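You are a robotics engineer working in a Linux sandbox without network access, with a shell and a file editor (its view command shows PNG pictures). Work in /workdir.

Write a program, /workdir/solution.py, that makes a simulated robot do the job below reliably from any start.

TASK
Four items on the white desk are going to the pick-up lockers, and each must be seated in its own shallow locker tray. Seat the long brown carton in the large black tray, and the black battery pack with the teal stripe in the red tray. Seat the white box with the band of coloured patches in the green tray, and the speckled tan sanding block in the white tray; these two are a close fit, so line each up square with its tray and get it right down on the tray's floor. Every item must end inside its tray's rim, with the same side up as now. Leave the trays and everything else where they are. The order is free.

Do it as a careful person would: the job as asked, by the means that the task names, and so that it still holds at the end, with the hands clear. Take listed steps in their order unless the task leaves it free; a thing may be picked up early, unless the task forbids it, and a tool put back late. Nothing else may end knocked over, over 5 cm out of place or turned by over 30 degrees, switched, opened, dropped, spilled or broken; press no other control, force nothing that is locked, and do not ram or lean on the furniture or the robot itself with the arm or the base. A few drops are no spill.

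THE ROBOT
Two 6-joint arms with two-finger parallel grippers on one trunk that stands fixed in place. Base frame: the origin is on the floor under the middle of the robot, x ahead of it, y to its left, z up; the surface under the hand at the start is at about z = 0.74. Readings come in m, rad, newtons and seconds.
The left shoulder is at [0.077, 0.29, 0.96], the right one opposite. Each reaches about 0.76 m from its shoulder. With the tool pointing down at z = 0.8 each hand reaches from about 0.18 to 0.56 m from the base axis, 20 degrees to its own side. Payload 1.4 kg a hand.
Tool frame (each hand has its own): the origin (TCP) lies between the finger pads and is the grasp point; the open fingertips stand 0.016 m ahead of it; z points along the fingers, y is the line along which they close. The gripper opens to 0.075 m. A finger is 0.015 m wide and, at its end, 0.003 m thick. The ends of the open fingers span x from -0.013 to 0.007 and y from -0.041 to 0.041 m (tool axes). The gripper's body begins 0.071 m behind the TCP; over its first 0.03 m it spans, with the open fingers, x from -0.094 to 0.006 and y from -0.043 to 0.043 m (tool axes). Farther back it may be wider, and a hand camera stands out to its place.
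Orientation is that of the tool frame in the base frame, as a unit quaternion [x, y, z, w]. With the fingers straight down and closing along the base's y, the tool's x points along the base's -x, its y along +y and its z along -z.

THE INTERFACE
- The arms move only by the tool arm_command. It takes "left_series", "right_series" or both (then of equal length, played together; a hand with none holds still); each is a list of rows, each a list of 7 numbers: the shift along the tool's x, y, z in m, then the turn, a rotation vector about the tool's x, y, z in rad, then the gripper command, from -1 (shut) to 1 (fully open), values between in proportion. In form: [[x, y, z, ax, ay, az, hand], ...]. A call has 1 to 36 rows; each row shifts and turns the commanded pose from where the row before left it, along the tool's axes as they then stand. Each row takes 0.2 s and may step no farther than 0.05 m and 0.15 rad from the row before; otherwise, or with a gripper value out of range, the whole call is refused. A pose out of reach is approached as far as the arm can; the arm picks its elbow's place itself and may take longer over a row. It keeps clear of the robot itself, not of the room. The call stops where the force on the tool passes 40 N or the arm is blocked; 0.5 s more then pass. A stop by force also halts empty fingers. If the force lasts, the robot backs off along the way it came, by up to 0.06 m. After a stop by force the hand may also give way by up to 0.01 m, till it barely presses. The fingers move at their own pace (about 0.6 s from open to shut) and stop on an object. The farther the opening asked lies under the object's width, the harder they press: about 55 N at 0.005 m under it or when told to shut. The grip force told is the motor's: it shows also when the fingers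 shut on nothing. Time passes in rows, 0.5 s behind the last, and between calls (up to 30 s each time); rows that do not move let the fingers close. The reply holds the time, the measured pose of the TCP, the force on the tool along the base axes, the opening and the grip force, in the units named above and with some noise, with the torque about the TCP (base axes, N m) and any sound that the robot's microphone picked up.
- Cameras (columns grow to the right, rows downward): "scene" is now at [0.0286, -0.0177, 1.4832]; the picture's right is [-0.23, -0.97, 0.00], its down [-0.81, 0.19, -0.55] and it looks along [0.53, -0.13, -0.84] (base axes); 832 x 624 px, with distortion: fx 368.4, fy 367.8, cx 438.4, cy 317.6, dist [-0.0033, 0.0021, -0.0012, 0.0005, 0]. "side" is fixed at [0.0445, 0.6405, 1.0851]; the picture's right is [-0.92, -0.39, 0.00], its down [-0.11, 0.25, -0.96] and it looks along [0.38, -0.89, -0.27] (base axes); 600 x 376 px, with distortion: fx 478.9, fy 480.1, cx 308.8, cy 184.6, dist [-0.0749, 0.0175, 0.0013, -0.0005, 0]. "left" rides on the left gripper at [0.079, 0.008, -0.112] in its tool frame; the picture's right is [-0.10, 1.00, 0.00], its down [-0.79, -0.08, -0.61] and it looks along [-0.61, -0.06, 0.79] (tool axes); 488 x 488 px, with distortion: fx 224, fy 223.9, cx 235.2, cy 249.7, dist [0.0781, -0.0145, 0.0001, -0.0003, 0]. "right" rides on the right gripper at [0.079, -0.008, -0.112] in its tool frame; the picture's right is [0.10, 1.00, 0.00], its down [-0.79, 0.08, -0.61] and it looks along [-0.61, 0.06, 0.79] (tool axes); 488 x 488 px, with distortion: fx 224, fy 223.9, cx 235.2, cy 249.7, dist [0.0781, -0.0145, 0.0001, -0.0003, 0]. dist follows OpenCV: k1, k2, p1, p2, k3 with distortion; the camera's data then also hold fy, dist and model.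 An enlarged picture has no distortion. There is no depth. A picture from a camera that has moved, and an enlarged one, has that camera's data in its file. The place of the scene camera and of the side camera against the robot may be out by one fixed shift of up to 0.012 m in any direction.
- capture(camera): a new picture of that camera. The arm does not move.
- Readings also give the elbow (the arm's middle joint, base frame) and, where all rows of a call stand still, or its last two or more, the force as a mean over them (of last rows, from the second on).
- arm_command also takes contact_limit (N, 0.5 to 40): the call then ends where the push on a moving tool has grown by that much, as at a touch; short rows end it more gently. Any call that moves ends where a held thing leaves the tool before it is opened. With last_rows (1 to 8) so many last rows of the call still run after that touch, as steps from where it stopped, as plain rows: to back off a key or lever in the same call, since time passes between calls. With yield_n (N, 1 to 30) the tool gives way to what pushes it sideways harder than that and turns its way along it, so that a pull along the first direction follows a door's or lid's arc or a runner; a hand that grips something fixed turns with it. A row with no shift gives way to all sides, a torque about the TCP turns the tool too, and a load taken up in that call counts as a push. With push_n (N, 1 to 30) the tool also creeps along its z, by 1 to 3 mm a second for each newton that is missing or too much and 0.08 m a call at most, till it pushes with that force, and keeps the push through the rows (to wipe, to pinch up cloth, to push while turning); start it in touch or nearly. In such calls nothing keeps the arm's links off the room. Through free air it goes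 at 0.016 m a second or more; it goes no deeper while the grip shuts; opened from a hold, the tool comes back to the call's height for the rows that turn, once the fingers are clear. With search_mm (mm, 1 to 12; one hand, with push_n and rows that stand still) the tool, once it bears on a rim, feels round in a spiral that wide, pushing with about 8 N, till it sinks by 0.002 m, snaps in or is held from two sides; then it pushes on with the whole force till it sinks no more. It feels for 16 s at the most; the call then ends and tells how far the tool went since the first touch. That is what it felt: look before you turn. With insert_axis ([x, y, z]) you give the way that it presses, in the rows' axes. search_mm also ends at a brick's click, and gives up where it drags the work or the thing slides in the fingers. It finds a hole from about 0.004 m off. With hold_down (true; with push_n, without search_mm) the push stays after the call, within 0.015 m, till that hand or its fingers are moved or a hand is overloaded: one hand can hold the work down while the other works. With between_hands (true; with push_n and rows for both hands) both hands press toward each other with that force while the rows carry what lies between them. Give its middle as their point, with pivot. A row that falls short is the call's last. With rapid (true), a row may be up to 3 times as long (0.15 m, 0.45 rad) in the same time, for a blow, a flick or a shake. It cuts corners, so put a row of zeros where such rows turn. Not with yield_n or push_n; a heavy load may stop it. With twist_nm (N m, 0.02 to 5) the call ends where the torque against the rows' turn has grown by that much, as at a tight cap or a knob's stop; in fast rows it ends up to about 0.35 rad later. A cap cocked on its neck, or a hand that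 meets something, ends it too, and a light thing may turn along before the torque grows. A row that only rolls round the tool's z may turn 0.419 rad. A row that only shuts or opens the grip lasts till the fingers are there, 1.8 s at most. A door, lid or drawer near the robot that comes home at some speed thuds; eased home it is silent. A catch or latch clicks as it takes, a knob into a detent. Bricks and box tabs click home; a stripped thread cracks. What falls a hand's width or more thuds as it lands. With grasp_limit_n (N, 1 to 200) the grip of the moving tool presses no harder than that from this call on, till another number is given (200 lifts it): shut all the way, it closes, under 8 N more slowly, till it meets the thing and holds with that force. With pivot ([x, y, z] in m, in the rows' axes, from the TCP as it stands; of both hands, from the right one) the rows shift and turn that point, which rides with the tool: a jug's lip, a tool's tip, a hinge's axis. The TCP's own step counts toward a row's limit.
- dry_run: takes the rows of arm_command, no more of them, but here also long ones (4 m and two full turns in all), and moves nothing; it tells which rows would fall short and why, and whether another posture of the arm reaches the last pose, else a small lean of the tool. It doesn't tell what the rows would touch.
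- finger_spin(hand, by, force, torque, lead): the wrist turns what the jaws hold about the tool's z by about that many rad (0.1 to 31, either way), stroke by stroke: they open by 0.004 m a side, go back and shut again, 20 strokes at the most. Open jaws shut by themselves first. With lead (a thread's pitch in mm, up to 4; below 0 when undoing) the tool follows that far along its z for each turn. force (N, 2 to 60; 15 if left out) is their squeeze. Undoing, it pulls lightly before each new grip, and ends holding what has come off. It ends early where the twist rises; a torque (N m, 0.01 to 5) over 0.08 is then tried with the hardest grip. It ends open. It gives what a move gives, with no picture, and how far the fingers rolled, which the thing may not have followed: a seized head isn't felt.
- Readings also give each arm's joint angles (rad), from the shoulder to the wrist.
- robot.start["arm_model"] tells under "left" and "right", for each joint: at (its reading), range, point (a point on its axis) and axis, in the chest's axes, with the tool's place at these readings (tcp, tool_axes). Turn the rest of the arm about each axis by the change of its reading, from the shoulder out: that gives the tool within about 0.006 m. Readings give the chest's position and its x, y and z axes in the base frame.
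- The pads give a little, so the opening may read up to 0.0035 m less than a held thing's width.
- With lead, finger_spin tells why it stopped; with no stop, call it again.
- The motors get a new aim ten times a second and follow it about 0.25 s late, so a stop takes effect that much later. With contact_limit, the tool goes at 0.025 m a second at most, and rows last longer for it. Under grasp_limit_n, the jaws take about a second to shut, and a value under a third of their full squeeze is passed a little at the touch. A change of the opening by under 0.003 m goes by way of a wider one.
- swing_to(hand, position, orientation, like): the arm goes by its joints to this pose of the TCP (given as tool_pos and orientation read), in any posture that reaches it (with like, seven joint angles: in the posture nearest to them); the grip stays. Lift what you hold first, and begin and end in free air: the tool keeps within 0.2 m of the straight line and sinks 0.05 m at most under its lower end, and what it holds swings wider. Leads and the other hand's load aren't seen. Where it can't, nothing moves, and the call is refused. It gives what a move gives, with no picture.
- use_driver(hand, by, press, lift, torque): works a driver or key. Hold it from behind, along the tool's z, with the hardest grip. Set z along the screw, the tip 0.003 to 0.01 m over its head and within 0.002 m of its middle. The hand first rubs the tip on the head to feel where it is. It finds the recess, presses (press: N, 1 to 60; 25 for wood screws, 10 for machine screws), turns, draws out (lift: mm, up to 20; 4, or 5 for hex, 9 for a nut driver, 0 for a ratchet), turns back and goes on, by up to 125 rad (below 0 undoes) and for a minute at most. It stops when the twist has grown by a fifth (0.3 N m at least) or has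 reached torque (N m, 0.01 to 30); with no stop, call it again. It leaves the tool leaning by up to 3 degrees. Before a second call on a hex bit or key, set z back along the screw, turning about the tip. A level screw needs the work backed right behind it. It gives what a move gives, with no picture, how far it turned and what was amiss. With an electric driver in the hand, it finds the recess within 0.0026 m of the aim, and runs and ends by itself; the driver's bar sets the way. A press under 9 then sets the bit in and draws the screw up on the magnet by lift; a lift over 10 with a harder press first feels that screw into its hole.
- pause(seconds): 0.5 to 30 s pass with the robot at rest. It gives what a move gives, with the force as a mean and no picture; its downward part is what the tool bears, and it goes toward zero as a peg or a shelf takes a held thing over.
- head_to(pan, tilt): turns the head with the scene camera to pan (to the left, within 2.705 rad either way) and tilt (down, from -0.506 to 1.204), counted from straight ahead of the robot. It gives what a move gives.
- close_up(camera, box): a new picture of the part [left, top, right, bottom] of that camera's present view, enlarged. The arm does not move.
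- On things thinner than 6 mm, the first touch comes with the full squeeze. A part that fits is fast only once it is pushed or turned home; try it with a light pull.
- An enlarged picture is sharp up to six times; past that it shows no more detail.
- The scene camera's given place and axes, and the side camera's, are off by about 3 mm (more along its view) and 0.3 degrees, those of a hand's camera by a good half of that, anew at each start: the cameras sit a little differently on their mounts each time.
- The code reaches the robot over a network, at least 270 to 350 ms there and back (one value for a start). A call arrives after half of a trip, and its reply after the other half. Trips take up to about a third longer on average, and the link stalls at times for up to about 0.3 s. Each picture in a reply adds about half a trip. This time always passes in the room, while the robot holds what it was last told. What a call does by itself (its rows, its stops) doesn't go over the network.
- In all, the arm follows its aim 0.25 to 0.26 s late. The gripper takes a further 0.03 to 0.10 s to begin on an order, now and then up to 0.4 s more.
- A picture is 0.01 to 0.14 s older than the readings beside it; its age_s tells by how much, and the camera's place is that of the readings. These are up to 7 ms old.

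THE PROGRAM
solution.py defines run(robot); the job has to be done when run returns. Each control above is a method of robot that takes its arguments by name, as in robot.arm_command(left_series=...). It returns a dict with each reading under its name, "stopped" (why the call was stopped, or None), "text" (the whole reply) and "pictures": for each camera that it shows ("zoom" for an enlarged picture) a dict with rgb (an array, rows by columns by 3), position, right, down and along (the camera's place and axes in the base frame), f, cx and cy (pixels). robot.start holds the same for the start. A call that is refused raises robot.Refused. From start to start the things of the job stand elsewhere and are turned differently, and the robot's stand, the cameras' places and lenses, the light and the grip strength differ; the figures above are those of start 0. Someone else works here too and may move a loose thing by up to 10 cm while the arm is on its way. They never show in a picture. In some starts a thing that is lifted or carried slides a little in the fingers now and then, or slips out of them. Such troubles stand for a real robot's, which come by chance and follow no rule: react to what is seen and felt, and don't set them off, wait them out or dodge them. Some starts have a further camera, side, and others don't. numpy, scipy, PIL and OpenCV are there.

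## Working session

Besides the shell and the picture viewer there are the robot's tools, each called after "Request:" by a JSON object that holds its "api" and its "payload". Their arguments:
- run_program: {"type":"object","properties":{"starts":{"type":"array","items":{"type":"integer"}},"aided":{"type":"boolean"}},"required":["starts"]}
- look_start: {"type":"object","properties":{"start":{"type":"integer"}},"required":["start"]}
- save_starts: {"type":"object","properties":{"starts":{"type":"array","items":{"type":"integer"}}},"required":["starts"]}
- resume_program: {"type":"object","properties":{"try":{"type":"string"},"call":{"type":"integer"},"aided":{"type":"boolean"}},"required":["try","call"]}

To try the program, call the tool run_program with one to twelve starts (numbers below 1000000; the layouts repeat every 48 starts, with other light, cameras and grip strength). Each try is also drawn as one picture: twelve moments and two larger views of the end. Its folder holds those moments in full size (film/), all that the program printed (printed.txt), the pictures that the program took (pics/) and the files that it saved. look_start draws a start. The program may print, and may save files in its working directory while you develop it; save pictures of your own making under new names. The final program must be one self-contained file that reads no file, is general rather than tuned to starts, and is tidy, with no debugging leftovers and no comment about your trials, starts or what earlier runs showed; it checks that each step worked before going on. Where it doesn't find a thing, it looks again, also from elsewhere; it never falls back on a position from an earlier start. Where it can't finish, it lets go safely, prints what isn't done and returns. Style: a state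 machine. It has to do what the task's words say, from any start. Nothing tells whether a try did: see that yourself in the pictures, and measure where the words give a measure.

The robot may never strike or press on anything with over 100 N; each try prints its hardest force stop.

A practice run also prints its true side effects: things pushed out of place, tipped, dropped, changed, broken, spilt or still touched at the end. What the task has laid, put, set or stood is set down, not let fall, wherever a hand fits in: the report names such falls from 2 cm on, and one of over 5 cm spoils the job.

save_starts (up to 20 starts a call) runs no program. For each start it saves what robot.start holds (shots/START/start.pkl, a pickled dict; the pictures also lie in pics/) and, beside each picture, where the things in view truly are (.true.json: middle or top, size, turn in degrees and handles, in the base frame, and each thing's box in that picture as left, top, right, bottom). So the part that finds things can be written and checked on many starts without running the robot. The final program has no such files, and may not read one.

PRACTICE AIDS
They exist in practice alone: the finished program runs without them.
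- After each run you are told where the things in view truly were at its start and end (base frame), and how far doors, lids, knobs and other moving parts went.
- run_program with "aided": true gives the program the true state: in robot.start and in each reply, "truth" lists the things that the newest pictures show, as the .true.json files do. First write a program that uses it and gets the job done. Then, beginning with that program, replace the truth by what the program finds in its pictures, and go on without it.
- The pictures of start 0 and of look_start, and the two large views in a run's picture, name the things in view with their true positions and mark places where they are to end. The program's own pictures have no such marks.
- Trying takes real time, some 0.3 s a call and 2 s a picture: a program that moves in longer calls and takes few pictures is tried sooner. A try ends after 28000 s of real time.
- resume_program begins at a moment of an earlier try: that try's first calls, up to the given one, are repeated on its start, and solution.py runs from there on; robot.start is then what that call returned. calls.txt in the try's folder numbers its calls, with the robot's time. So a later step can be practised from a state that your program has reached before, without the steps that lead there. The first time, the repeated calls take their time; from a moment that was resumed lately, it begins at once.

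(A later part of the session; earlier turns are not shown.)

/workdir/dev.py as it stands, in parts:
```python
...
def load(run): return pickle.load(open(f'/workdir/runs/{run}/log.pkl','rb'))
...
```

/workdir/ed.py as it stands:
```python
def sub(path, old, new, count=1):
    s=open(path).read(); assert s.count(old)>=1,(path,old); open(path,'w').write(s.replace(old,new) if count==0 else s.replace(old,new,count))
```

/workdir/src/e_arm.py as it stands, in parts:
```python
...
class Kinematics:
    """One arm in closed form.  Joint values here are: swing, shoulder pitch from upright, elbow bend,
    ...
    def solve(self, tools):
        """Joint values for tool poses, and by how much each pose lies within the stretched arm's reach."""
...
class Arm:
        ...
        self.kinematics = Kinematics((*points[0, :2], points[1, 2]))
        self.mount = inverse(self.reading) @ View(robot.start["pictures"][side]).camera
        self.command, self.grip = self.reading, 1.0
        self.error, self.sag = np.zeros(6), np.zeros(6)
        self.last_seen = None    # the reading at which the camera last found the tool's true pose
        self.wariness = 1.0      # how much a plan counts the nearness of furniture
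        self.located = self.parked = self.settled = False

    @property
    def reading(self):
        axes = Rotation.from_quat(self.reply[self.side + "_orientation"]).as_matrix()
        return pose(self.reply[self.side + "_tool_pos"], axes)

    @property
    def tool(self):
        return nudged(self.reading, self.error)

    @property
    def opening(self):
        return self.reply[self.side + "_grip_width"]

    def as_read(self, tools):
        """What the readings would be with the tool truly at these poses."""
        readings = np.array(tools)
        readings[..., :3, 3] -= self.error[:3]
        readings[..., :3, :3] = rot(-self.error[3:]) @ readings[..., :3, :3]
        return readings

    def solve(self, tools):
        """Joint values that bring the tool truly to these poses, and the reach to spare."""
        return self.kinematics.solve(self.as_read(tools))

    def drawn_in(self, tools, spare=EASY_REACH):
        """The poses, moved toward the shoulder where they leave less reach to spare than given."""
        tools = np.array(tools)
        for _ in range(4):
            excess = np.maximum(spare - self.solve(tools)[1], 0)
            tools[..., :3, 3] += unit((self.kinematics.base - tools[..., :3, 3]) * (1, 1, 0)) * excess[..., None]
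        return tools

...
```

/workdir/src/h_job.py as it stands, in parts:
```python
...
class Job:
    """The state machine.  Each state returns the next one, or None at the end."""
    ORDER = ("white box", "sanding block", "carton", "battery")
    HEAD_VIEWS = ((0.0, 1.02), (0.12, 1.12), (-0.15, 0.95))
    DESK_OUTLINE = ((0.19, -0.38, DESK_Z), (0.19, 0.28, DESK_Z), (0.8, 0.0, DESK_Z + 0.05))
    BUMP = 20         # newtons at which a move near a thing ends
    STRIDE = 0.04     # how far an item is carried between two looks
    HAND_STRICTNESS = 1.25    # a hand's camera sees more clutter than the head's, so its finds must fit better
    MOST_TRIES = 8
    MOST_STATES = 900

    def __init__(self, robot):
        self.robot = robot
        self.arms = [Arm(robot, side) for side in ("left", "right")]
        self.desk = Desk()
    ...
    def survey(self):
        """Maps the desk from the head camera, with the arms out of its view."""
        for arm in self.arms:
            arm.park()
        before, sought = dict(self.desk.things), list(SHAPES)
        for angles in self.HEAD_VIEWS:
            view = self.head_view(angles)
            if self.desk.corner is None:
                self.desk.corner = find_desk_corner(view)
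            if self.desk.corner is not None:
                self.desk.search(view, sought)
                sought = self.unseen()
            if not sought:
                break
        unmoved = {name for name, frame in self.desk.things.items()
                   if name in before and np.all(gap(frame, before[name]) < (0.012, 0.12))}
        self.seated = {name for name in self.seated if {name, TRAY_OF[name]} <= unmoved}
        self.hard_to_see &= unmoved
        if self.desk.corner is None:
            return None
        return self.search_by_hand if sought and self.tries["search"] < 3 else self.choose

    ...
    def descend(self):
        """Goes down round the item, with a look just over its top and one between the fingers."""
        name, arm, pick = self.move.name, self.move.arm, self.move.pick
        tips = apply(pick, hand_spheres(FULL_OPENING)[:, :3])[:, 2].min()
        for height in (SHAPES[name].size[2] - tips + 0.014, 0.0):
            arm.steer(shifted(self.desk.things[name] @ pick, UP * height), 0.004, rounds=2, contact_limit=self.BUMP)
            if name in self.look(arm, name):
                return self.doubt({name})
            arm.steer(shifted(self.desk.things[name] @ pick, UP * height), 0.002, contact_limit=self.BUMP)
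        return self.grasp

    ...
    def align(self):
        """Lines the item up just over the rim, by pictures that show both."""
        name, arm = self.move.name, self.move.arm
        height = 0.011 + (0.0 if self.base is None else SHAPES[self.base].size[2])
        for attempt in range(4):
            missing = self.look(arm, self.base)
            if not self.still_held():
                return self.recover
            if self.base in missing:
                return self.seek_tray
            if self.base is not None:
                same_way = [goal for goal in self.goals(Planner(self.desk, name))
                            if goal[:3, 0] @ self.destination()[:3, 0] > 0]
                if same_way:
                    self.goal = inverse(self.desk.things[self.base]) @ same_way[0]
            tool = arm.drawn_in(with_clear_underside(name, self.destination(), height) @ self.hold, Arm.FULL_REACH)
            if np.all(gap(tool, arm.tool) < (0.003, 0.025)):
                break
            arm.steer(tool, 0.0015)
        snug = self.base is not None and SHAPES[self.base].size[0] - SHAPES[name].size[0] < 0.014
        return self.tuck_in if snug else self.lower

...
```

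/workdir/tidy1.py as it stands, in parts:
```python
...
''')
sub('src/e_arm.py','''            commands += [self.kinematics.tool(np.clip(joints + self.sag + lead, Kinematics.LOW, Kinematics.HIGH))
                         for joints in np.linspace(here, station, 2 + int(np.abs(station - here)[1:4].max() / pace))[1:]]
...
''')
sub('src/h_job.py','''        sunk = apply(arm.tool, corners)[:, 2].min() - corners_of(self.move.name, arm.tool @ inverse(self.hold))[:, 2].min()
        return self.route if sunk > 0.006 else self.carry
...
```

```bash
cd /workdir; export OMP_NUM_THREADS=1 OPENBLAS_NUM_THREADS=1; python - <<'EOF'
import sys; sys.path.insert(0,'/workdir')
from dev import *
rows=[]
for f in sorted(glob.glob('runs/0[12]*/moves.pkl')):
    for m in pickle.load(open(f,'rb')):
        bend=m['q1'][2]-Kinematics.FOREARM_RISE
        a,b=Kinematics.UPPER_ARM,Kinematics.FOREARM
        sp=a+b-np.sqrt(a*a+b*b+2*a*b*np.cos(bend)); rows.append((sp,np.linalg.norm(m['F']),np.linalg.norm(m['F'][:2]),m['held'],abs(m['q1'][4])))
R=np.array(rows); print(len(R))
ed=[0,.002,.003,.004,.006,.008,.011,.015,.02,.03,.05,.08,.12,.2,.5]
for lo,hi in zip(ed,ed[1:]):
    s=(R[:,0]>=lo)&(R[:,0]<hi)
    if s.any(): print(f'{lo*1000:.0f}-{hi*1000:.0f} n={s.sum()}',np.round(np.percentile(R[s,1],[50,90,98,100]),1),np.round(np.percentile(R[s,2],[50,90,98,100]),1), f'{1.3/np.sqrt((lo+hi)/2):.1f}')
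EOF
```

```text
5596
0-2 n=5 [4.9 7.4 7.8 7.9] [4.9 6.9 7.7 7.9] 41.1
2-3 n=15 [4.  6.6 8.2 8.6] [3.8 6.4 8.1 8.5] 26.0
3-4 n=45 [ 3.5  9.  10.8 10.9] [ 3.3  8.9 10.3 10.6] 22.0
4-6 n=74 [ 5.   8.7 17.3 23.3] [ 3.7  8.2 11.1 15. ] 18.4
6-8 n=80 [ 5.1 10.2 16.  23.8] [ 4.1  9.5 11.7 13.9] 15.5
8-11 n=137 [ 5.3 10.2 12.8 21.8] [ 3.8  9.4 11.7 13.5] 13.3
11-15 n=143 [ 5.5 10.  11.6 22.5] [ 4.6  9.3 10.7 11.5] 11.4
15-20 n=194 [ 5.9 10.4 20.3 27.9] [ 4.   9.1 10.5 11.1] 9.8
20-30 n=355 [ 5.5  9.6 14.4 26.7] [ 3.8  8.5  9.8 10.6] 8.2
30-50 n=576 [ 5.1  8.6 10.5 30.9] [ 4.1  7.8  9.1 11. ] 6.5
50-80 n=879 [ 3.8  7.2  9.2 20.6] [ 2.6  6.7  8.  17.7] 5.1
80-120 n=814 [ 4.6  8.3 18.  27.4] [ 3.7  6.6 15.8 20.2] 4.1
120-200 n=1298 [ 3.4  5.2  9.  31. ] [ 2.7  4.6  5.6 17.6] 3.2
200-500 n=981 [ 2.5  4.1  5.3 31.2] [1.7 3.5 4.2 7. ] 2.2
```

```bash
cd /workdir; cat > fix2.py <<'EOF'
from ed import sub
sub('src/e_arm.py','''    def as_read(self, tools):
''','''    @property
    def bump(self):
        """The force at which a move near a thing ends.  A stretched arm's friction alone reads as much more."""
        return 20 if self.kinematics.solve(self.reading)[1] > 0.08 else 31

    def as_read(self, tools):
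''')
sub('src/h_job.py','''    BUMP = 20         # newtons at which a move near a thing ends
    STRIDE = 0.04     # how far''','''    STRIDE = 0.04     # how far''')
sub('src/h_job.py','contact_limit=self.BUMP','contact_limit=arm.bump',0)
sub('src/h_job.py','< (0.012, 0.12))','< (0.012, 0.2))')
sub('src/h_job.py','for attempt in range(4)','for _ in range(4)')
sub('src/h_job.py','STRIDE = 0.04     # how far','STRIDE = 0.04             # how far')
EOF
python fix2.py; ./build.sh; grep -n 'BUMP\|bump' solution.py | cut -c1-60
```

```text
1898 solution.py
777:    def bump(self):
1579:            arm.steer(shifted(self.desk.things[name] @ 
1582:            arm.steer(shifted(self.desk.things[name] @ 
1695:        arm.steer(slanted(0.007, 0.005) @ self.hold, 0.
1698:            arm.steer(slanted(0.0005, 0.005) @ self.hol
1710:            arm.move_to(shifted(self.destination(), -UP
```

Request:
{"api": "run_program", "payload": {"starts": [85,84,127,116,55,67,75,76,60,59,119,53], "aided": true}}

```text
start 85: the program ran to its end; ended at 518 s after 322 calls; force stops 0; side effects: none; picture: runs/023_start85/film.png
truly, at the start (base frame, m): small carton middle [0.36, -0.079, 0.766], turned 5.0 degrees; scrap tray top [0.398, -0.227, 0.744], turned 26.0 degrees; box of colour swatches middle [0.519, 0.052, 0.762], turned 168.0 degrees; pass tray top [0.37, 0.045, 0.744], turned 0.0 degrees; sanding block middle [0.596, 0.159, 0.755], turned -32.0 degrees; bearing tray top [0.37, 0.145, 0.744], turned 0.0 degrees; battery pack middle [0.639, 0.052, 0.765], turned -91.0 degrees; reject tray top [0.67, -0.079, 0.744], turned -88.0 degrees; scrap tray middle [0.398, -0.227, 0.75], turned 26.0 degrees; pass tray middle [0.37, 0.045, 0.748], turned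 0.0 degrees; bearing tray middle [0.37, 0.145, 0.748], turned 0.0 degrees; printed feather ornament middle [0.467, 0.327, 0.804], turned -30.0 degrees; hair spray can cap middle [0.485, 0.5, 0.963], turned -82.0 degrees; reject tray middle [0.67, -0.079, 0.748], turned -88.0 degrees; computer mouse middle [0.515, 0.4, 0.763], turned -65.0 degrees; hair spray can middle [0.485, 0.5, 0.855], turned -82.0 degrees
truly, at the end (base frame, m): small carton middle [0.397, -0.226, 0.77], turned 26.0 degrees; scrap tray top [0.398, -0.227, 0.744], turned 26.0 degrees; box of colour swatches middle [0.369, 0.047, 0.766], turned 180.0 degrees; pass tray top [0.37, 0.045, 0.744], turned 0.0 degrees; sanding block middle [0.371, 0.146, 0.759], turned 0.0 degrees; bearing tray top [0.371, 0.145, 0.744], turned 0.0 degrees; battery pack middle [0.663, -0.067, 0.769], turned -174.0 degrees; reject tray top [0.67, -0.079, 0.744], turned -88.0 degrees; left tent flap middle [0.361, -0.577, 1.138], turned to 0.0 degrees (shut 0.0, open 88.0); hair spray can cap middle [0.485, 0.5, 0.963], turned -82.0 degrees; printed feather ornament middle [0.467, 0.327, 0.804], turned -30.0 degrees; bearing tray middle [0.371, 0.145, 0.748], turned 0.0 degrees; scrap tray middle [0.398, -0.227, 0.75], turned 26.0 degrees; hair spray can middle [0.485, 0.5, 0.855], turned -82.0 degrees; pass tray middle [0.37, 0.045, 0.748], turned 0.0 degrees; left tent hem middle [0.361, -0.578, 0.78], turned to 0.0 degrees (shut 0.0, open 88.0)
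truly, parts that move: left tent flap turns from 0 (shut) to 88 (open) degrees: 0 at the start, 0 to 0 on the way, 0 at the end; left tent hem turns from 0 (shut) to 88 (open) degrees: 0 at the start, 0 to 0 on the way, 0 at the end; table lamp switch turns from -19 (shut) to 19 (open) degrees: 19 at the start, 19 to 19 on the way, 19 at the end
All four items are seated.

start 84: the program ran to its end; ended at 1388 s after 877 calls; force stops 1, the hardest at 40 N; side effects: none; picture: runs/023_start84/film.png
truly, at the start (base frame, m): small carton middle [0.411, -0.108, 0.766], turned -179.0 degrees; scrap tray top [0.49, -0.232, 0.744], turned -12.0 degrees; box of colour swatches middle [0.56, 0.045, 0.762], turned 0.0 degrees; pass tray top [0.42, 0.045, 0.744], turned 0.0 degrees; sanding block middle [0.556, 0.155, 0.755], turned -17.0 degrees; bearing tray top [0.412, 0.163, 0.744], turned -2.0 degrees; battery pack middle [0.726, 0.038, 0.765], turned 119.0 degrees; reject tray top [0.704, -0.124, 0.744], turned -124.0 degrees; scrap tray middle [0.49, -0.232, 0.75], turned -12.0 degrees; bearing tray middle [0.412, 0.163, 0.748], turned -2.0 degrees; pass tray middle [0.42, 0.045, 0.748], turned 0.0 degrees; printed feather ornament middle [0.517, 0.327, 0.804], turned -30.0 degrees; reject tray middle [0.704, -0.124, 0.748], turned -124.0 degrees; left tent hem middle [0.411, -0.578, 0.78], turned to 0.0 degrees (shut 0.0, open 88.0); left tent flap middle [0.411, -0.577, 1.138], turned to 0.0 degrees (shut 0.0, open 88.0); computer mouse middle [0.565, 0.4, 0.763], turned -65.0 degrees
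truly, at the end (base frame, m): small carton middle [0.49, -0.23, 0.77], turned 168.0 degrees; scrap tray top [0.49, -0.232, 0.744], turned -12.0 degrees; box of colour swatches middle [0.409, 0.044, 0.766], turned 1.0 degrees; pass tray top [0.411, 0.045, 0.744], turned 1.0 degrees; sanding block middle [0.41, 0.165, 0.759], turned -2.0 degrees; bearing tray top [0.412, 0.163, 0.744], turned -2.0 degrees; battery pack middle [0.699, -0.124, 0.769], turned 144.0 degrees; reject tray top [0.704, -0.124, 0.744], turned -124.0 degrees; left tent flap middle [0.411, -0.577, 1.138], turned to 0.0 degrees (shut 0.0, open 88.0); hair spray can cap middle [0.535, 0.5, 0.963], turned -82.0 degrees; bearing tray middle [0.412, 0.163, 0.748], turned -2.0 degrees; printed feather ornament middle [0.517, 0.327, 0.804], turned -30.0 degrees; scrap tray middle [0.49, -0.232, 0.75], turned -12.0 degrees; hair spray can middle [0.535, 0.5, 0.855], turned -82.0 degrees; left tent hem middle [0.411, -0.578, 0.78], turned to 0.0 degrees (shut 0.0, open 88.0)
truly, parts that move: left tent hem turns from 0 (shut) to 88 (open) degrees: 0 at the start, 0 to 0 on the way, 0 at the end; left tent flap turns from 0 (shut) to 88 (open) degrees: 0 at the start, 0 to 0 on the way, 0 at the end; table lamp switch turns from -19 (shut) to 19 (open) degrees: 19 at the start, 19 to 19 on the way, 19 at the end; computer tower power button slides from 0 (shut) to 3 (open) mm: -0 at the start, -0 to -0 on the way, -0 at the end
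All four items are seated.

start 127: the program ran to its end; ended at 640 s after 390 calls; force stops 0; side effects: none; picture: runs/023_start127/film.png
truly, at the start (base frame, m): small carton middle [0.506, -0.033, 0.766], turned -8.0 degrees; scrap tray top [0.546, -0.188, 0.744], turned 177.0 degrees; box of colour swatches middle [0.571, 0.099, 0.762], turned 159.0 degrees; pass tray top [0.409, 0.093, 0.744], turned -173.0 degrees; sanding block middle [0.572, 0.209, 0.755], turned -175.0 degrees; bearing tray top [0.404, 0.209, 0.744], turned 17.0 degrees; battery pack middle [0.678, 0.221, 0.765], turned -1.0 degrees; reject tray top [0.688, -0.033, 0.744], turned -53.0 degrees; bearing tray middle [0.404, 0.209, 0.748], turned 17.0 degrees; pass tray middle [0.409, 0.093, 0.748], turned -173.0 degrees; printed feather ornament middle [0.517, 0.377, 0.804], turned -30.0 degrees; scrap tray middle [0.546, -0.188, 0.75], turned 177.0 degrees; computer mouse middle [0.565, 0.45, 0.763], turned -65.0 degrees; hair spray can cap middle [0.535, 0.55, 0.963], turned -82.0 degrees; hair spray can middle [0.535, 0.55, 0.855], turned -82.0 degrees; reject tray middle [0.688, -0.033, 0.748], turned -53.0 degrees
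truly, at the end (base frame, m): small carton middle [0.544, -0.186, 0.77], turned -3.0 degrees; scrap tray top [0.546, -0.188, 0.744], turned 177.0 degrees; box of colour swatches middle [0.409, 0.094, 0.766], turned -173.0 degrees; pass tray top [0.409, 0.093, 0.744], turned -173.0 degrees; sanding block middle [0.404, 0.209, 0.759], turned -163.0 degrees; bearing tray top [0.403, 0.212, 0.744], turned 17.0 degrees; battery pack middle [0.687, -0.033, 0.769], turned 37.0 degrees; reject tray top [0.688, -0.033, 0.744], turned -53.0 degrees; left tent flap middle [0.411, -0.527, 1.138], turned to 0.0 degrees (shut 0.0, open 88.0); bearing tray middle [0.403, 0.212, 0.748], turned 17.0 degrees; left tent hem middle [0.411, -0.528, 0.78], turned to 0.0 degrees (shut 0.0, open 88.0); printed feather ornament middle [0.517, 0.377, 0.804], turned -30.0 degrees; hair spray can cap middle [0.535, 0.55, 0.963], turned -82.0 degrees; pass tray middle [0.409, 0.093, 0.748], turned -173.0 degrees
truly, parts that move: left tent flap turns from 0 (shut) to 88 (open) degrees: 0 at the start, 0 to 0 on the way, 0 at the end; left tent hem turns from 0 (shut) to 88 (open) degrees: 0 at the start, 0 to 0 on the way, 0 at the end; table lamp switch turns from -19 (shut) to 19 (open) degrees: 19 at the start, 19 to 19 on the way, 19 at the end
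All four items are seated.

start 116: the program ran to its end; ended at 643 s after 411 calls; force stops 0; side effects: none; picture: runs/023_start116/film.png
truly, at the start (base frame, m): small carton middle [0.425, -0.133, 0.766], turned -12.0 degrees; scrap tray top [0.445, -0.287, 0.744], turned -172.0 degrees; box of colour swatches middle [0.508, 0.007, 0.762], turned -23.0 degrees; pass tray top [0.37, -0.005, 0.744], turned 0.0 degrees; sanding block middle [0.52, 0.1, 0.755], turned 0.0 degrees; bearing tray top [0.356, 0.107, 0.744], turned -20.0 degrees; battery pack middle [0.644, -0.003, 0.765], turned 0.0 degrees; reject tray top [0.639, -0.163, 0.744], turned 81.0 degrees; bearing tray middle [0.356, 0.107, 0.748], turned -20.0 degrees; pass tray middle [0.37, -0.005, 0.748], turned 0.0 degrees; scrap tray middle [0.445, -0.287, 0.75], turned -172.0 degrees; printed feather ornament middle [0.467, 0.277, 0.804], turned -30.0 degrees; reject tray middle [0.639, -0.163, 0.748], turned 81.0 degrees; computer mouse middle [0.515, 0.35, 0.763], turned -65.0 degrees; hair spray can cap middle [0.485, 0.45, 0.963], turned -82.0 degrees; hair spray can middle [0.485, 0.45, 0.855], turned -82.0 degrees
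truly, at the end (base frame, m): small carton middle [0.446, -0.287, 0.77], turned 8.0 degrees; scrap tray top [0.445, -0.287, 0.744], turned -172.0 degrees; box of colour swatches middle [0.367, -0.004, 0.766], turned 0.0 degrees; pass tray top [0.37, -0.005, 0.744], turned 0.0 degrees; sanding block middle [0.357, 0.106, 0.759], turned -20.0 degrees; bearing tray top [0.356, 0.107, 0.744], turned -20.0 degrees; battery pack middle [0.631, -0.164, 0.769], turned 172.0 degrees; reject tray top [0.639, -0.163, 0.744], turned 81.0 degrees; hair spray can cap middle [0.485, 0.45, 0.963], turned -82.0 degrees; left tent flap middle [0.361, -0.627, 1.138], turned to 0.0 degrees (shut 0.0, open 88.0); printed feather ornament middle [0.467, 0.277, 0.804], turned -30.0 degrees; hair spray can middle [0.485, 0.45, 0.855], turned -82.0 degrees; scrap tray middle [0.445, -0.287, 0.75], turned -172.0 degrees; bearing tray middle [0.356, 0.107, 0.748], turned -20.0 degrees; computer mouse middle [0.515, 0.35, 0.763], turned -65.0 degrees
truly, parts that move: left tent hem turns from 0 (shut) to 88 (open) degrees: 0 at the start, 0 to 0 on the way, 0 at the end; left tent flap turns from 0 (shut) to 88 (open) degrees: 0 at the start, 0 to 0 on the way, 0 at the end; table lamp switch turns from -19 (shut) to 19 (open) degrees: 19 at the start, 19 to 19 on the way, 19 at the end; computer tower power button slides from 0 (shut) to 3 (open) mm: -0 at the start, -0 to -0 on the way, -0 at the end
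All four items are seated.

start 55: the program ran to its end; ended at 533 s after 333 calls; force stops 0; side effects: none; picture: runs/023_start55/film.png
truly, at the start (base frame, m): small carton middle [0.421, -0.103, 0.766], turned -180.0 degrees; scrap tray top [0.471, -0.251, 0.744], turned -178.0 degrees; box of colour swatches middle [0.474, 0.0, 0.762], turned 89.0 degrees; pass tray top [0.37, -0.005, 0.744], turned 0.0 degrees; sanding block middle [0.651, 0.103, 0.755], turned -142.0 degrees; bearing tray top [0.353, 0.096, 0.744], turned -177.0 degrees; battery pack middle [0.675, -0.126, 0.765], turned -2.0 degrees; reject tray top [0.57, -0.12, 0.744], turned -90.0 degrees; bearing tray middle [0.353, 0.096, 0.748], turned -177.0 degrees; pass tray middle [0.37, -0.005, 0.748], turned 0.0 degrees; printed feather ornament middle [0.467, 0.277, 0.804], turned -30.0 degrees; scrap tray middle [0.471, -0.251, 0.75], turned -178.0 degrees; reject tray middle [0.57, -0.12, 0.748], turned -90.0 degrees; computer mouse middle [0.515, 0.35, 0.763], turned -65.0 degrees; hair spray can cap middle [0.485, 0.45, 0.963], turned -82.0 degrees; hair spray can middle [0.485, 0.45, 0.855], turned -82.0 degrees
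truly, at the end (base frame, m): small carton middle [0.471, -0.251, 0.77], turned -178.0 degrees; scrap tray top [0.471, -0.251, 0.744], turned -178.0 degrees; box of colour swatches middle [0.37, -0.007, 0.766], turned 0.0 degrees; pass tray top [0.37, -0.005, 0.744], turned 0.0 degrees; sanding block middle [0.361, 0.094, 0.759], turned -180.0 degrees; bearing tray top [0.363, 0.095, 0.744], turned -180.0 degrees; battery pack middle [0.571, -0.121, 0.769], turned -1.0 degrees; reject tray top [0.57, -0.121, 0.744], turned -90.0 degrees; hair spray can cap middle [0.485, 0.45, 0.963], turned -82.0 degrees; left tent flap middle [0.361, -0.627, 1.138], turned to 0.0 degrees (shut 0.0, open 88.0); printed feather ornament middle [0.467, 0.277, 0.804], turned -30.0 degrees; hair spray can middle [0.485, 0.45, 0.855], turned -82.0 degrees; bearing tray middle [0.363, 0.095, 0.748], turned -180.0 degrees; scrap tray middle [0.471, -0.251, 0.75], turned -178.0 degrees; computer mouse middle [0.515, 0.35, 0.763], turned -65.0 degrees
truly, parts that move: left tent flap turns from 0 (shut) to 88 (open) degrees: 0 at the start, 0 to 0 on the way, 0 at the end; table lamp switch turns from -19 (shut) to 19 (open) degrees: 19 at the start, 19 to 19 on the way, 19 at the end; computer tower power button slides from 0 (shut) to 3 (open) mm: -0 at the start, -0 to -0 on the way, -0 at the end; left tent hem turns from 0 (shut) to 88 (open) degrees: 0 at the start, 0 to 0 on the way, 0 at the end
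All four items are seated.

start 67: the program ran to its end; ended at 459 s after 310 calls; force stops 0; side effects: bearing tray was pushed out of place; picture: runs/023_start67/film.png
truly, at the start (base frame, m): small carton middle [0.376, -0.151, 0.766], turned -176.0 degrees; scrap tray top [0.41, -0.278, 0.744], turned 16.0 degrees; box of colour swatches middle [0.495, -0.038, 0.762], turned 170.0 degrees; pass tray top [0.365, -0.015, 0.744], turned -3.0 degrees; sanding block middle [0.617, 0.11, 0.755], turned -91.0 degrees; bearing tray top [0.37, 0.095, 0.744], turned 0.0 degrees; battery pack middle [0.685, -0.058, 0.765], turned -117.0 degrees; reject tray top [0.61, -0.197, 0.744], turned 14.0 degrees; bearing tray middle [0.37, 0.095, 0.748], turned 0.0 degrees; pass tray middle [0.365, -0.015, 0.748], turned -3.0 degrees; printed feather ornament middle [0.467, 0.277, 0.804], turned -30.0 degrees; scrap tray middle [0.41, -0.278, 0.75], turned 16.0 degrees; computer mouse middle [0.515, 0.35, 0.763], turned -65.0 degrees; reject tray middle [0.61, -0.197, 0.748], turned 14.0 degrees; hair spray can middle [0.485, 0.45, 0.855], turned -82.0 degrees
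truly, at the end (base frame, m): small carton middle [0.376, -0.151, 0.766], turned -176.0 degrees; scrap tray top [0.41, -0.278, 0.744], turned 16.0 degrees; box of colour swatches middle [0.365, -0.014, 0.766], turned 177.0 degrees; pass tray top [0.365, -0.015, 0.744], turned -3.0 degrees; sanding block middle [0.349, 0.101, 0.771], turned -173.0 degrees; bearing tray top [0.309, 0.108, 0.744], turned 5.0 degrees; battery pack middle [0.685, -0.058, 0.765], turned -117.0 degrees; reject tray top [0.61, -0.197, 0.744], turned 14.0 degrees; bearing tray middle [0.309, 0.108, 0.748], turned 5.0 degrees; pass tray middle [0.365, -0.015, 0.748], turned -3.0 degrees; printed feather ornament middle [0.467, 0.277, 0.804], turned -30.0 degrees; computer mouse middle [0.515, 0.35, 0.763], turned -65.0 degrees; left tent flap middle [0.361, -0.627, 1.138], turned to 0.0 degrees (shut 0.0, open 88.0); scrap tray middle [0.41, -0.278, 0.75], turned 16.0 degrees; hair spray can middle [0.485, 0.45, 0.855], turned -82.0 degrees; reject tray middle [0.61, -0.197, 0.748], turned 14.0 degrees
truly, parts that move: left tent flap turns from 0 (shut) to 88 (open) degrees: 0 at the start, 0 to 0 on the way, 0 at the end; table lamp switch turns from -19 (shut) to 19 (open) degrees: 19 at the start, 19 to 19 on the way, 19 at the end
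The arms could not be parked: out of reach
Not done: the sanding block is not seated in the white tray.
Not done: the carton is not seated in the black tray.
Not done: the battery is not seated in the red tray.

start 75: the program ran to its end; ended at 486 s after 308 calls; force stops 0; side effects: none; picture: runs/023_start75/film.png
truly, at the start (base frame, m): small carton middle [0.368, -0.067, 0.766], turned -15.0 degrees; scrap tray top [0.342, -0.216, 0.744], turned 162.0 degrees; box of colour swatches middle [0.46, 0.045, 0.762], turned 0.0 degrees; pass tray top [0.32, 0.045, 0.744], turned 0.0 degrees; sanding block middle [0.488, 0.145, 0.755], turned 167.0 degrees; bearing tray top [0.32, 0.145, 0.744], turned 0.0 degrees; battery pack middle [0.629, 0.138, 0.765], turned 151.0 degrees; reject tray top [0.621, -0.127, 0.744], turned -85.0 degrees; bearing tray middle [0.32, 0.145, 0.748], turned 0.0 degrees; printed feather ornament middle [0.417, 0.327, 0.804], turned -30.0 degrees; pass tray middle [0.32, 0.045, 0.748], turned 0.0 degrees; scrap tray middle [0.342, -0.216, 0.75], turned 162.0 degrees; computer mouse middle [0.465, 0.4, 0.763], turned -65.0 degrees; hair spray can cap middle [0.435, 0.5, 0.963], turned -82.0 degrees; hair spray can middle [0.435, 0.5, 0.855], turned -82.0 degrees; table lamp middle [0.645, 0.456, 0.981], turned -76.0 degrees
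truly, at the end (base frame, m): small carton middle [0.342, -0.214, 0.77], turned -19.0 degrees; scrap tray top [0.342, -0.216, 0.744], turned 162.0 degrees; box of colour swatches middle [0.319, 0.045, 0.766], turned 0.0 degrees; pass tray top [0.32, 0.045, 0.744], turned 0.0 degrees; sanding block middle [0.321, 0.147, 0.759], turned -180.0 degrees; bearing tray top [0.321, 0.145, 0.744], turned 0.0 degrees; battery pack middle [0.612, -0.126, 0.769], turned 9.0 degrees; reject tray top [0.619, -0.126, 0.744], turned -84.0 degrees; left tent flap middle [0.311, -0.577, 1.138], turned to 0.0 degrees (shut 0.0, open 88.0); hair spray can cap middle [0.435, 0.5, 0.963], turned -82.0 degrees; printed feather ornament middle [0.417, 0.327, 0.804], turned -30.0 degrees; scrap tray middle [0.342, -0.216, 0.75], turned 162.0 degrees; bearing tray middle [0.321, 0.145, 0.748], turned 0.0 degrees; hair spray can middle [0.435, 0.5, 0.855], turned -82.0 degrees; left tent left zip middle [0.301, -0.358, 1.413], slid to 0.0 (shut 0.0, open 0.637); computer mouse middle [0.465, 0.4, 0.763], turned -65.0 degrees
truly, parts that move: left tent flap turns from 0 (shut) to 88 (open) degrees: 0 at the start, 0 to 0 on the way, 0 at the end; left tent left zip slides from 0 (shut) to 637 (open) mm: 0 at the start, 0 to 0 on the way, 0 at the end; table lamp switch turns from -19 (shut) to 19 (open) degrees: 19 at the start, 19 to 19 on the way, 19 at the end; left tent hem turns from 0 (shut) to 88 (open) degrees: 0 at the start, 0 to 0 on the way, 0 at the end
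All four items are seated.

start 76: the program ran to its end; ended at 675 s after 411 calls; force stops 0; side effects: none; picture: runs/023_start76/film.png
truly, at the start (base frame, m): small carton middle [0.358, -0.121, 0.766], turned -179.0 degrees; scrap tray top [0.34, -0.263, 0.744], turned -168.0 degrees; box of colour swatches middle [0.493, 0.011, 0.762], turned -36.0 degrees; pass tray top [0.308, -0.01, 0.744], turned -17.0 degrees; sanding block middle [0.443, 0.118, 0.755], turned -9.0 degrees; bearing tray top [0.295, 0.114, 0.744], turned -1.0 degrees; battery pack middle [0.61, 0.084, 0.765], turned 166.0 degrees; reject tray top [0.538, -0.219, 0.744], turned 17.0 degrees; bearing tray middle [0.295, 0.114, 0.748], turned -1.0 degrees; pass tray middle [0.308, -0.01, 0.748], turned -17.0 degrees; scrap tray middle [0.34, -0.263, 0.75], turned -168.0 degrees; printed feather ornament middle [0.417, 0.277, 0.804], turned -30.0 degrees; reject tray middle [0.538, -0.219, 0.748], turned 17.0 degrees; computer mouse middle [0.465, 0.35, 0.763], turned -65.0 degrees; hair spray can cap middle [0.435, 0.45, 0.963], turned -82.0 degrees; hair spray can middle [0.435, 0.45, 0.855], turned -82.0 degrees
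truly, at the end (base frame, m): small carton middle [0.341, -0.264, 0.77], turned -167.0 degrees; box of colour swatches middle [0.307, -0.01, 0.766], turned -17.0 degrees; pass tray top [0.308, -0.01, 0.744], turned -17.0 degrees; sanding block middle [0.294, 0.113, 0.759], turned 0.0 degrees; bearing tray top [0.296, 0.114, 0.744], turned -1.0 degrees; battery pack middle [0.534, -0.221, 0.769], turned 107.0 degrees; reject tray top [0.538, -0.219, 0.744], turned 17.0 degrees; hair spray can cap middle [0.435, 0.45, 0.963], turned -82.0 degrees; printed feather ornament middle [0.417, 0.277, 0.804], turned -30.0 degrees; scrap tray middle [0.34, -0.263, 0.75], turned -168.0 degrees; hair spray can middle [0.435, 0.45, 0.855], turned -82.0 degrees; left tent flap middle [0.311, -0.627, 1.138], turned to 0.0 degrees (shut 0.0, open 88.0); bearing tray middle [0.296, 0.114, 0.748], turned -1.0 degrees; computer mouse middle [0.465, 0.35, 0.763], turned -65.0 degrees; padded mailer middle [0.511, 0.528, 0.843], turned -38.0 degrees; padded mailer middle [0.517, 0.531, 0.848], turned -38.0 degrees
truly, parts that move: left tent flap turns from 0 (shut) to 88 (open) degrees: 0 at the start, 0 to 0 on the way, 0 at the end; table lamp switch turns from -19 (shut) to 19 (open) degrees: 19 at the start, 19 to 19 on the way, 19 at the end; left tent hem turns from 0 (shut) to 88 (open) degrees: 0 at the start, 0 to 0 on the way, 0 at the end
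All four items are seated.

start 60: the program ran to its end; ended at 681 s after 413 calls; force stops 0; side effects: none; picture: runs/023_start60/film.png
truly, at the start (base frame, m): small carton middle [0.426, -0.056, 0.766], turned 1.0 degrees; scrap tray top [0.42, -0.21, 0.744], turned 0.0 degrees; box of colour swatches middle [0.509, 0.065, 0.762], turned -10.0 degrees; pass tray top [0.37, 0.045, 0.744], turned 0.0 degrees; sanding block middle [0.52, 0.15, 0.755], turned 0.0 degrees; bearing tray top [0.37, 0.145, 0.744], turned 0.0 degrees; battery pack middle [0.637, 0.138, 0.765], turned -177.0 degrees; reject tray top [0.662, -0.092, 0.744], turned -168.0 degrees; bearing tray middle [0.37, 0.145, 0.748], turned 0.0 degrees; pass tray middle [0.37, 0.045, 0.748], turned 0.0 degrees; scrap tray middle [0.42, -0.21, 0.75], turned 0.0 degrees; printed feather ornament middle [0.467, 0.327, 0.804], turned -30.0 degrees; computer mouse middle [0.515, 0.4, 0.763], turned -65.0 degrees; hair spray can middle [0.485, 0.5, 0.855], turned -82.0 degrees
truly, at the end (base frame, m): small carton middle [0.421, -0.211, 0.77], turned 0.0 degrees; scrap tray top [0.42, -0.21, 0.744], turned 0.0 degrees; box of colour swatches middle [0.369, 0.044, 0.766], turned 0.0 degrees; pass tray top [0.37, 0.045, 0.744], turned 0.0 degrees; sanding block middle [0.372, 0.146, 0.759], turned 0.0 degrees; bearing tray top [0.374, 0.145, 0.744], turned 0.0 degrees; battery pack middle [0.661, -0.092, 0.769], turned -79.0 degrees; reject tray top [0.662, -0.092, 0.744], turned -168.0 degrees; left tent flap middle [0.361, -0.577, 1.138], turned to 0.0 degrees (shut 0.0, open 88.0); hair spray can cap middle [0.485, 0.5, 0.963], turned -82.0 degrees; printed feather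 ornament middle [0.467, 0.327, 0.804], turned -30.0 degrees; scrap tray middle [0.42, -0.21, 0.75], turned 0.0 degrees; bearing tray middle [0.374, 0.145, 0.748], turned 0.0 degrees; hair spray can middle [0.485, 0.5, 0.855], turned -82.0 degrees; left tent hem middle [0.361, -0.578, 0.78], turned to 0.0 degrees (shut 0.0, open 88.0); pass tray middle [0.37, 0.045, 0.748], turned 0.0 degrees
truly, parts that move: left tent flap turns from 0 (shut) to 88 (open) degrees: 0 at the start, 0 to 0 on the way, 0 at the end; left tent left zip slides from 0 (shut) to 637 (open) mm: 0 at the start, 0 to 0 on the way, 0 at the end; left tent hem turns from 0 (shut) to 88 (open) degrees: 0 at the start, 0 to 0 on the way, 0 at the end; table lamp switch turns from -19 (shut) to 19 (open) degrees: 19 at the start, 19 to 19 on the way, 19 at the end
All four items are seated.

start 59: the program ran to its end; ended at 622 s after 395 calls; force stops 0; side effects: none; picture: runs/023_start59/film.png
truly, at the start (base frame, m): small carton middle [0.468, -0.067, 0.766], turned -15.0 degrees; scrap tray top [0.458, -0.23, 0.744], turned -166.0 degrees; box of colour swatches middle [0.56, 0.045, 0.762], turned 0.0 degrees; pass tray top [0.42, 0.045, 0.744], turned 0.0 degrees; sanding block middle [0.618, 0.159, 0.755], turned -23.0 degrees; bearing tray top [0.42, 0.145, 0.744], turned 0.0 degrees; battery pack middle [0.697, 0.035, 0.765], turned -144.0 degrees; reject tray top [0.629, -0.137, 0.744], turned 84.0 degrees; bearing tray middle [0.42, 0.145, 0.748], turned 0.0 degrees; pass tray middle [0.42, 0.045, 0.748], turned 0.0 degrees; printed feather ornament middle [0.517, 0.327, 0.804], turned -30.0 degrees; scrap tray middle [0.458, -0.23, 0.75],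 turned -166.0 degrees; computer mouse middle [0.565, 0.4, 0.763], turned -65.0 degrees; hair spray can middle [0.535, 0.5, 0.855], turned -82.0 degrees; reject tray middle [0.629, -0.137, 0.748], turned 84.0 degrees
truly, at the end (base frame, m): small carton middle [0.458, -0.227, 0.77], turned 13.0 degrees; scrap tray top [0.458, -0.23, 0.744], turned -166.0 degrees; box of colour swatches middle [0.419, 0.045, 0.766], turned 0.0 degrees; pass tray top [0.42, 0.045, 0.744], turned 0.0 degrees; sanding block middle [0.419, 0.147, 0.759], turned 0.0 degrees; bearing tray top [0.421, 0.145, 0.744], turned 0.0 degrees; battery pack middle [0.622, -0.137, 0.769], turned -6.0 degrees; reject tray top [0.629, -0.137, 0.744], turned 84.0 degrees; left tent flap middle [0.411, -0.577, 1.138], turned to 0.0 degrees (shut 0.0, open 88.0); hair spray can cap middle [0.535, 0.5, 0.963], turned -82.0 degrees; printed feather ornament middle [0.517, 0.327, 0.804], turned -30.0 degrees; scrap tray middle [0.458, -0.23, 0.75], turned -166.0 degrees; bearing tray middle [0.421, 0.145, 0.748], turned 0.0 degrees; hair spray can middle [0.535, 0.5, 0.855], turned -82.0 degrees; left tent hem middle [0.411, -0.578, 0.78], turned to 0.0 degrees (shut 0.0, open 88.0)
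truly, parts that move: left tent flap turns from 0 (shut) to 88 (open) degrees: 0 at the start, 0 to 0 on the way, 0 at the end; left tent hem turns from 0 (shut) to 88 (open) degrees: 0 at the start, 0 to 0 on the way, 0 at the end; table lamp switch turns from -19 (shut) to 19 (open) degrees: 19 at the start, 19 to 19 on the way, 19 at the end; computer tower power button slides from 0 (shut) to 3 (open) mm: -0 at the start, -0 to -0 on the way, -0 at the end
All four items are seated.

start 119: the program ran to its end; ended at 915 s after 582 calls; force stops 0; side effects: none; picture: runs/023_start119/film.png
truly, at the start (base frame, m): small carton middle [0.419, -0.107, 0.766], turned 173.0 degrees; scrap tray top [0.412, -0.245, 0.744], turned 6.0 degrees; box of colour swatches middle [0.499, 0.062, 0.762], turned -15.0 degrees; pass tray top [0.349, 0.044, 0.744], turned 174.0 degrees; sanding block middle [0.52, 0.15, 0.755], turned 0.0 degrees; bearing tray top [0.37, 0.145, 0.744], turned 0.0 degrees; battery pack middle [0.659, 0.035, 0.765], turned 99.0 degrees; reject tray top [0.626, -0.099, 0.744], turned 32.0 degrees; bearing tray middle [0.37, 0.145, 0.748], turned 0.0 degrees; pass tray middle [0.349, 0.044, 0.748], turned 174.0 degrees; printed feather ornament middle [0.467, 0.327, 0.804], turned -30.0 degrees; scrap tray middle [0.412, -0.245, 0.75], turned 6.0 degrees; computer mouse middle [0.515, 0.4, 0.763], turned -65.0 degrees; reject tray middle [0.626, -0.099, 0.748], turned 32.0 degrees; hair spray can middle [0.485, 0.5, 0.855], turned -82.0 degrees; left tent flap middle [0.361, -0.577, 1.138], turned to 0.0 degrees (shut 0.0, open 88.0)
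truly, at the end (base frame, m): small carton middle [0.454, -0.075, 0.766], turned 178.0 degrees; scrap tray top [0.412, -0.245, 0.744], turned 6.0 degrees; box of colour swatches middle [0.346, 0.046, 0.766], turned -6.0 degrees; pass tray top [0.349, 0.044, 0.744], turned 174.0 degrees; sanding block middle [0.374, 0.143, 0.759], turned 1.0 degrees; bearing tray top [0.373, 0.145, 0.744], turned 1.0 degrees; battery pack middle [0.631, -0.099, 0.769], turned 122.0 degrees; reject tray top [0.626, -0.099, 0.744], turned 32.0 degrees; left tent flap middle [0.361, -0.577, 1.138], turned to 0.0 degrees (shut 0.0, open 88.0); hair spray can cap middle [0.485, 0.5, 0.963], turned -82.0 degrees; printed feather ornament middle [0.467, 0.327, 0.804], turned -30.0 degrees; scrap tray middle [0.412, -0.245, 0.75], turned 6.0 degrees; bearing tray middle [0.373, 0.145, 0.748], turned 1.0 degrees; hair spray can middle [0.485, 0.5, 0.855], turned -82.0 degrees; left tent hem middle [0.361, -0.578, 0.78], turned to 0.0 degrees (shut 0.0, open 88.0); pass tray middle [0.349, 0.044, 0.748], turned 174.0 degrees
truly, parts that move: left tent flap turns from 0 (shut) to 88 (open) degrees: 0 at the start, 0 to 0 on the way, 0 at the end; left tent left zip slides from 0 (shut) to 637 (open) mm: 0 at the start, 0 to 0 on the way, 0 at the end; left tent hem turns from 0 (shut) to 88 (open) degrees: 0 at the start, 0 to 0 on the way, 0 at the end; table lamp switch turns from -19 (shut) to 19 (open) degrees: 19 at the start, 19 to 19 on the way, 19 at the end; computer tower power button slides from 0 (shut) to 3 (open) mm: -0 at the start, -0 to -0 on the way, -0 at the end
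Not done: the carton is not seated in the black tray.

start 53: the program ran to its end; ended at 552 s after 336 calls; force stops 0; side effects: none; picture: runs/023_start53/film.png
truly, at the start (base frame, m): small carton middle [0.421, -0.146, 0.766], turned 4.0 degrees; scrap tray top [0.489, -0.267, 0.744], turned -175.0 degrees; box of colour swatches middle [0.614, -0.003, 0.762], turned 174.0 degrees; pass tray top [0.42, -0.005, 0.744], turned 0.0 degrees; sanding block middle [0.645, 0.084, 0.755], turned -3.0 degrees; bearing tray top [0.396, 0.097, 0.744], turned 4.0 degrees; battery pack middle [0.737, -0.089, 0.765], turned -33.0 degrees; reject tray top [0.602, -0.132, 0.744], turned -161.0 degrees; scrap tray middle [0.489, -0.267, 0.75], turned -175.0 degrees; pass tray middle [0.42, -0.005, 0.748], turned 0.0 degrees; bearing tray middle [0.396, 0.097, 0.748], turned 4.0 degrees; reject tray middle [0.602, -0.132, 0.748], turned -161.0 degrees; printed feather ornament middle [0.517, 0.277, 0.804], turned -30.0 degrees; hair spray can cap middle [0.535, 0.45, 0.963], turned -82.0 degrees
truly, at the end (base frame, m): small carton middle [0.486, -0.269, 0.77], turned 5.0 degrees; scrap tray top [0.489, -0.267, 0.744], turned -175.0 degrees; box of colour swatches middle [0.419, -0.005, 0.766], turned 179.0 degrees; pass tray top [0.42, -0.005, 0.744], turned 0.0 degrees; sanding block middle [0.4, 0.097, 0.759], turned 4.0 degrees; bearing tray top [0.4, 0.097, 0.744], turned 4.0 degrees; battery pack middle [0.599, -0.134, 0.769], turned -71.0 degrees; reject tray top [0.601, -0.132, 0.744], turned -161.0 degrees; hair spray can cap middle [0.535, 0.45, 0.963], turned -82.0 degrees; left tent flap middle [0.411, -0.627, 1.138],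 turned to 0.0 degrees (shut 0.0, open 88.0); printed feather ornament middle [0.517, 0.277, 0.804], turned -30.0 degrees; scrap tray middle [0.489, -0.267, 0.75], turned -175.0 degrees; hair spray can middle [0.535, 0.45, 0.855], turned -82.0 degrees; bearing tray middle [0.4, 0.097, 0.748], turned 4.0 degrees
truly, parts that move: left tent flap turns from 0 (shut) to 88 (open) degrees: 0 at the start, 0 to 0 on the way, 0 at the end; table lamp switch turns from -19 (shut) to 19 (open) degrees: 19 at the start, 19 to 19 on the way, 19 at the end; left tent hem turns from 0 (shut) to 88 (open) degrees: 0 at the start, 0 to 0 on the way, 0 at the end
All four items are seated.
```

```bash
cd /workdir; cp final_021.py solution.py
python st.py 023 | cut -c1-1100
```

```text
023_start53 box:l40/s0/r31/c5 block:l40/s0/r46/c4 look#16 {'sanding block'} WITHDRAW@88 sack:0.67(MOVED 78) block:l35/s0/r24/c6 arton:r10/s0/r150/c2 ttery:r55/s10/r14/c13 look#50 {'red tray'} look#51 {'red tray'} END calls 336 t 551.2 cpu 55.9 qmin 0.36
023_start55 box:r20/s0/r48/c5 block:l55/s7/r24/c8 arton:r15/s0/r139/c3 look#38 {'carton'} WITHDRAW@190 caon:0.69(MOVED 57) arton:r15/s0/r191/c3 ttery:r40/s20/r12/c21 END calls 333 t 532.6 cpu 66.4 qmin 0.00
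023_start59 box:l30/s0/r59/c4 block:l30/s0/r51/c4 arton:r10/s0/r65/c5 ttery:l55/s7/r24/c25> ttery:r20/s0/r104/c9 END calls 395 t 621.7 cpu 65.5 qmin 0.38
023_start60 box:l25/s0/r71/c4 block:l20/s0/r73/c3 look#26 {'sanding block'} WITHDRAW@149 arton:r15/s0/r108/c3 ttery:l50/s16/r17/c26> WITHDRAW@245 ttery:l50/s16/r19/c26> ttery:r45/s0/r119/c4 END calls 413 t 680.1 cpu 72.2 qmin 0.45
023_start67 box:r20/s0/r63/c2 block:l-5/s14/r16/c12 REALIGN@172 REALIGN@227 look#46 {'white tray'} !STOPPED 274 stopped in row 14 (left hand): the force on the  RECOVER@274 PUT_BACK@276 SET_DOWN_HERE@276 !KEY 277 left hand out of reach, approached as far as the arm !KEY 279 left hand out of reach, approached as far as the arm WITHDRAW@281 !KEY 284 left hand out of reach, approached as far as the arm RECOVER@284 WITHDRAW@285 !KEY 288 left hand out of reach, approached as far as the arm RECOVER@288 WITHDRAW@289 !KEY 292 left hand out of reach, approached as far as the arm RECOVER@292 WITHDRAW@293 !KEY 296 left hand out of reach, approached as far as the arm RECOVER@296 WITHDRAW@297 !KEY 300 left hand out of reach, approached as far as the arm RECOVER@300 WITHDRAW@301 !KEY 304 left hand out of reach, approached as far as the arm RECOVER@304 WITHDRAW@305 !KEY 308 left hand out of reach, approached as far as the arm RECOVER@308 !KEY 310 left hand out of reach, approached as far as the arm END calls 310 t 458.9 cpu 38.9 qmin 0.00
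023_start75 box:l15/s0/r81/c3 block:l15/s0/r106/c2 arton:r20/s0/r177/c4 look#34 {'black tray'} ttery:l55/s10/r26/c20 END calls 308 t 485.4 cpu 60.0 qmin 0.00
023_start76 box:l20/s0/r50/c3 block:l10/s0/r104/c2 look#16 {'sanding block'} WITHDRAW@90 sack:0.61(MOVED 87) block:l10/s0/r55/c2 arton:r0/s0/r131/c3 ttery:r55/s7/r17/c18> ttery:r20/s0/r58/c3 !STOPPED 334 stopped in row 3 (right hand): the held thing le RECOVER@334 WITHDRAW@336 ttery:r20/s0/r63/c4 END calls 411 t 674.3 cpu 71.7 qmin 0.00
023_start84 box:l35/s0/r68/c3 !STOPPED 43 stopped in row 8 (left hand): the held thing left RECOVER@43 WITHDRAW@45 box:l25/s0/r79/c2 look#7 {'white box'} WITHDRAW@62 box:l25/s0/r79/c2 block:l25/s0/r75/c3 arton:r30/s0/r214/c6 ttery:r60/s16/r4/c56> RECOVER@334 BACK_OFF@335 !STOPPED 350 stopped in row 3 (right hand): the force on the  RECOVER@350 BACK_OFF@351 RECOVER@362 PUT_BACK@363 RECOVER@401 PUT_BACK@402 RECOVER@428 SET_DOWN_HERE@429 !STOPPED 430 stopped in row 3 (right hand): the force on the  WITHDRAW@434 ttery:l60/s25/r12/c61> RECOVER@516 BACK_OFF@517 RECOVER@535 BACK_OFF@536 RECOVER@556 PUT_BACK@557 RECOVER@597 PUT_BACK@598 RECOVER@624 SET_DOWN_HERE@625 !STOPPED 626 stopped in row 2 (left hand): the force on the t WITHDRAW@630 ttery:l60/s25/r11/c62> !STOPPED 679 stopped in row 1 (left hand): the held thing lef RECOVER@679 WITHDRAW@680 ttery:l60/s7/r14/c48> !STOPPED 728 stopped in row 4 (left hand): the held thing lef RECOVER@728 WITHDRAW@729 ttery:l55/s7/r17/c44> ttery:r30/s0/r50/c26 END calls 877 t 1387.2 cpu 100 qmin 0.00
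023_start85 box:l25/s0/r79/c2 block:l25/s0/r60/c3 arton:r5/s0/r130/c3 ttery:l55/s0/r96/c18 END calls 322 t 517.1 cpu 52.3 qmin 0.41
023_start116 box:l25/s0/r52/c3 block:l25/s0/r81/c2 arton:r5/s0/r94/c5 look#37 {'black tray'} ttery:l55/s16/r9/c33> bary:0.73(MOVED 11) ttery:r30/s0/r72/c10 END calls 411 t 642.7 cpu 71.7 qmin 0.22
023_start119 box:l20/s0/r83/c3 block:l15/s0/r78/c2 look#32 {'carton'} WITHDRAW@159 caon:0.72(MOVED 50) arton:r25/s0/r155/c14 PUT_BACK@197 arton:r25/s0/r157/c14 PUT_BACK@248 ttery:r50/s0/r13/c9 arton:r25/s0/r157/c14 PUT_BACK@371 arton:r25/s0/r160/c14 PUT_BACK@424 arton:r25/s0/r160/c14 PUT_BACK@469 arton:r25/s0/r161/c14 PUT_BACK@514 arton:r25/s0/r162/c14 PUT_BACK@559 END calls 582 t 914.4 cpu 98.7 qmin 0.47
023_start127 box:l25/s0/r55/c3 block:l20/s0/r60/c2 arton:r35/s0/r116/c7 ttery:l-5/s22/r15/c39> ttery:l55/s0/r73/c9 END calls 390 t 638.8 cpu 59.9 qmin 0.00
```

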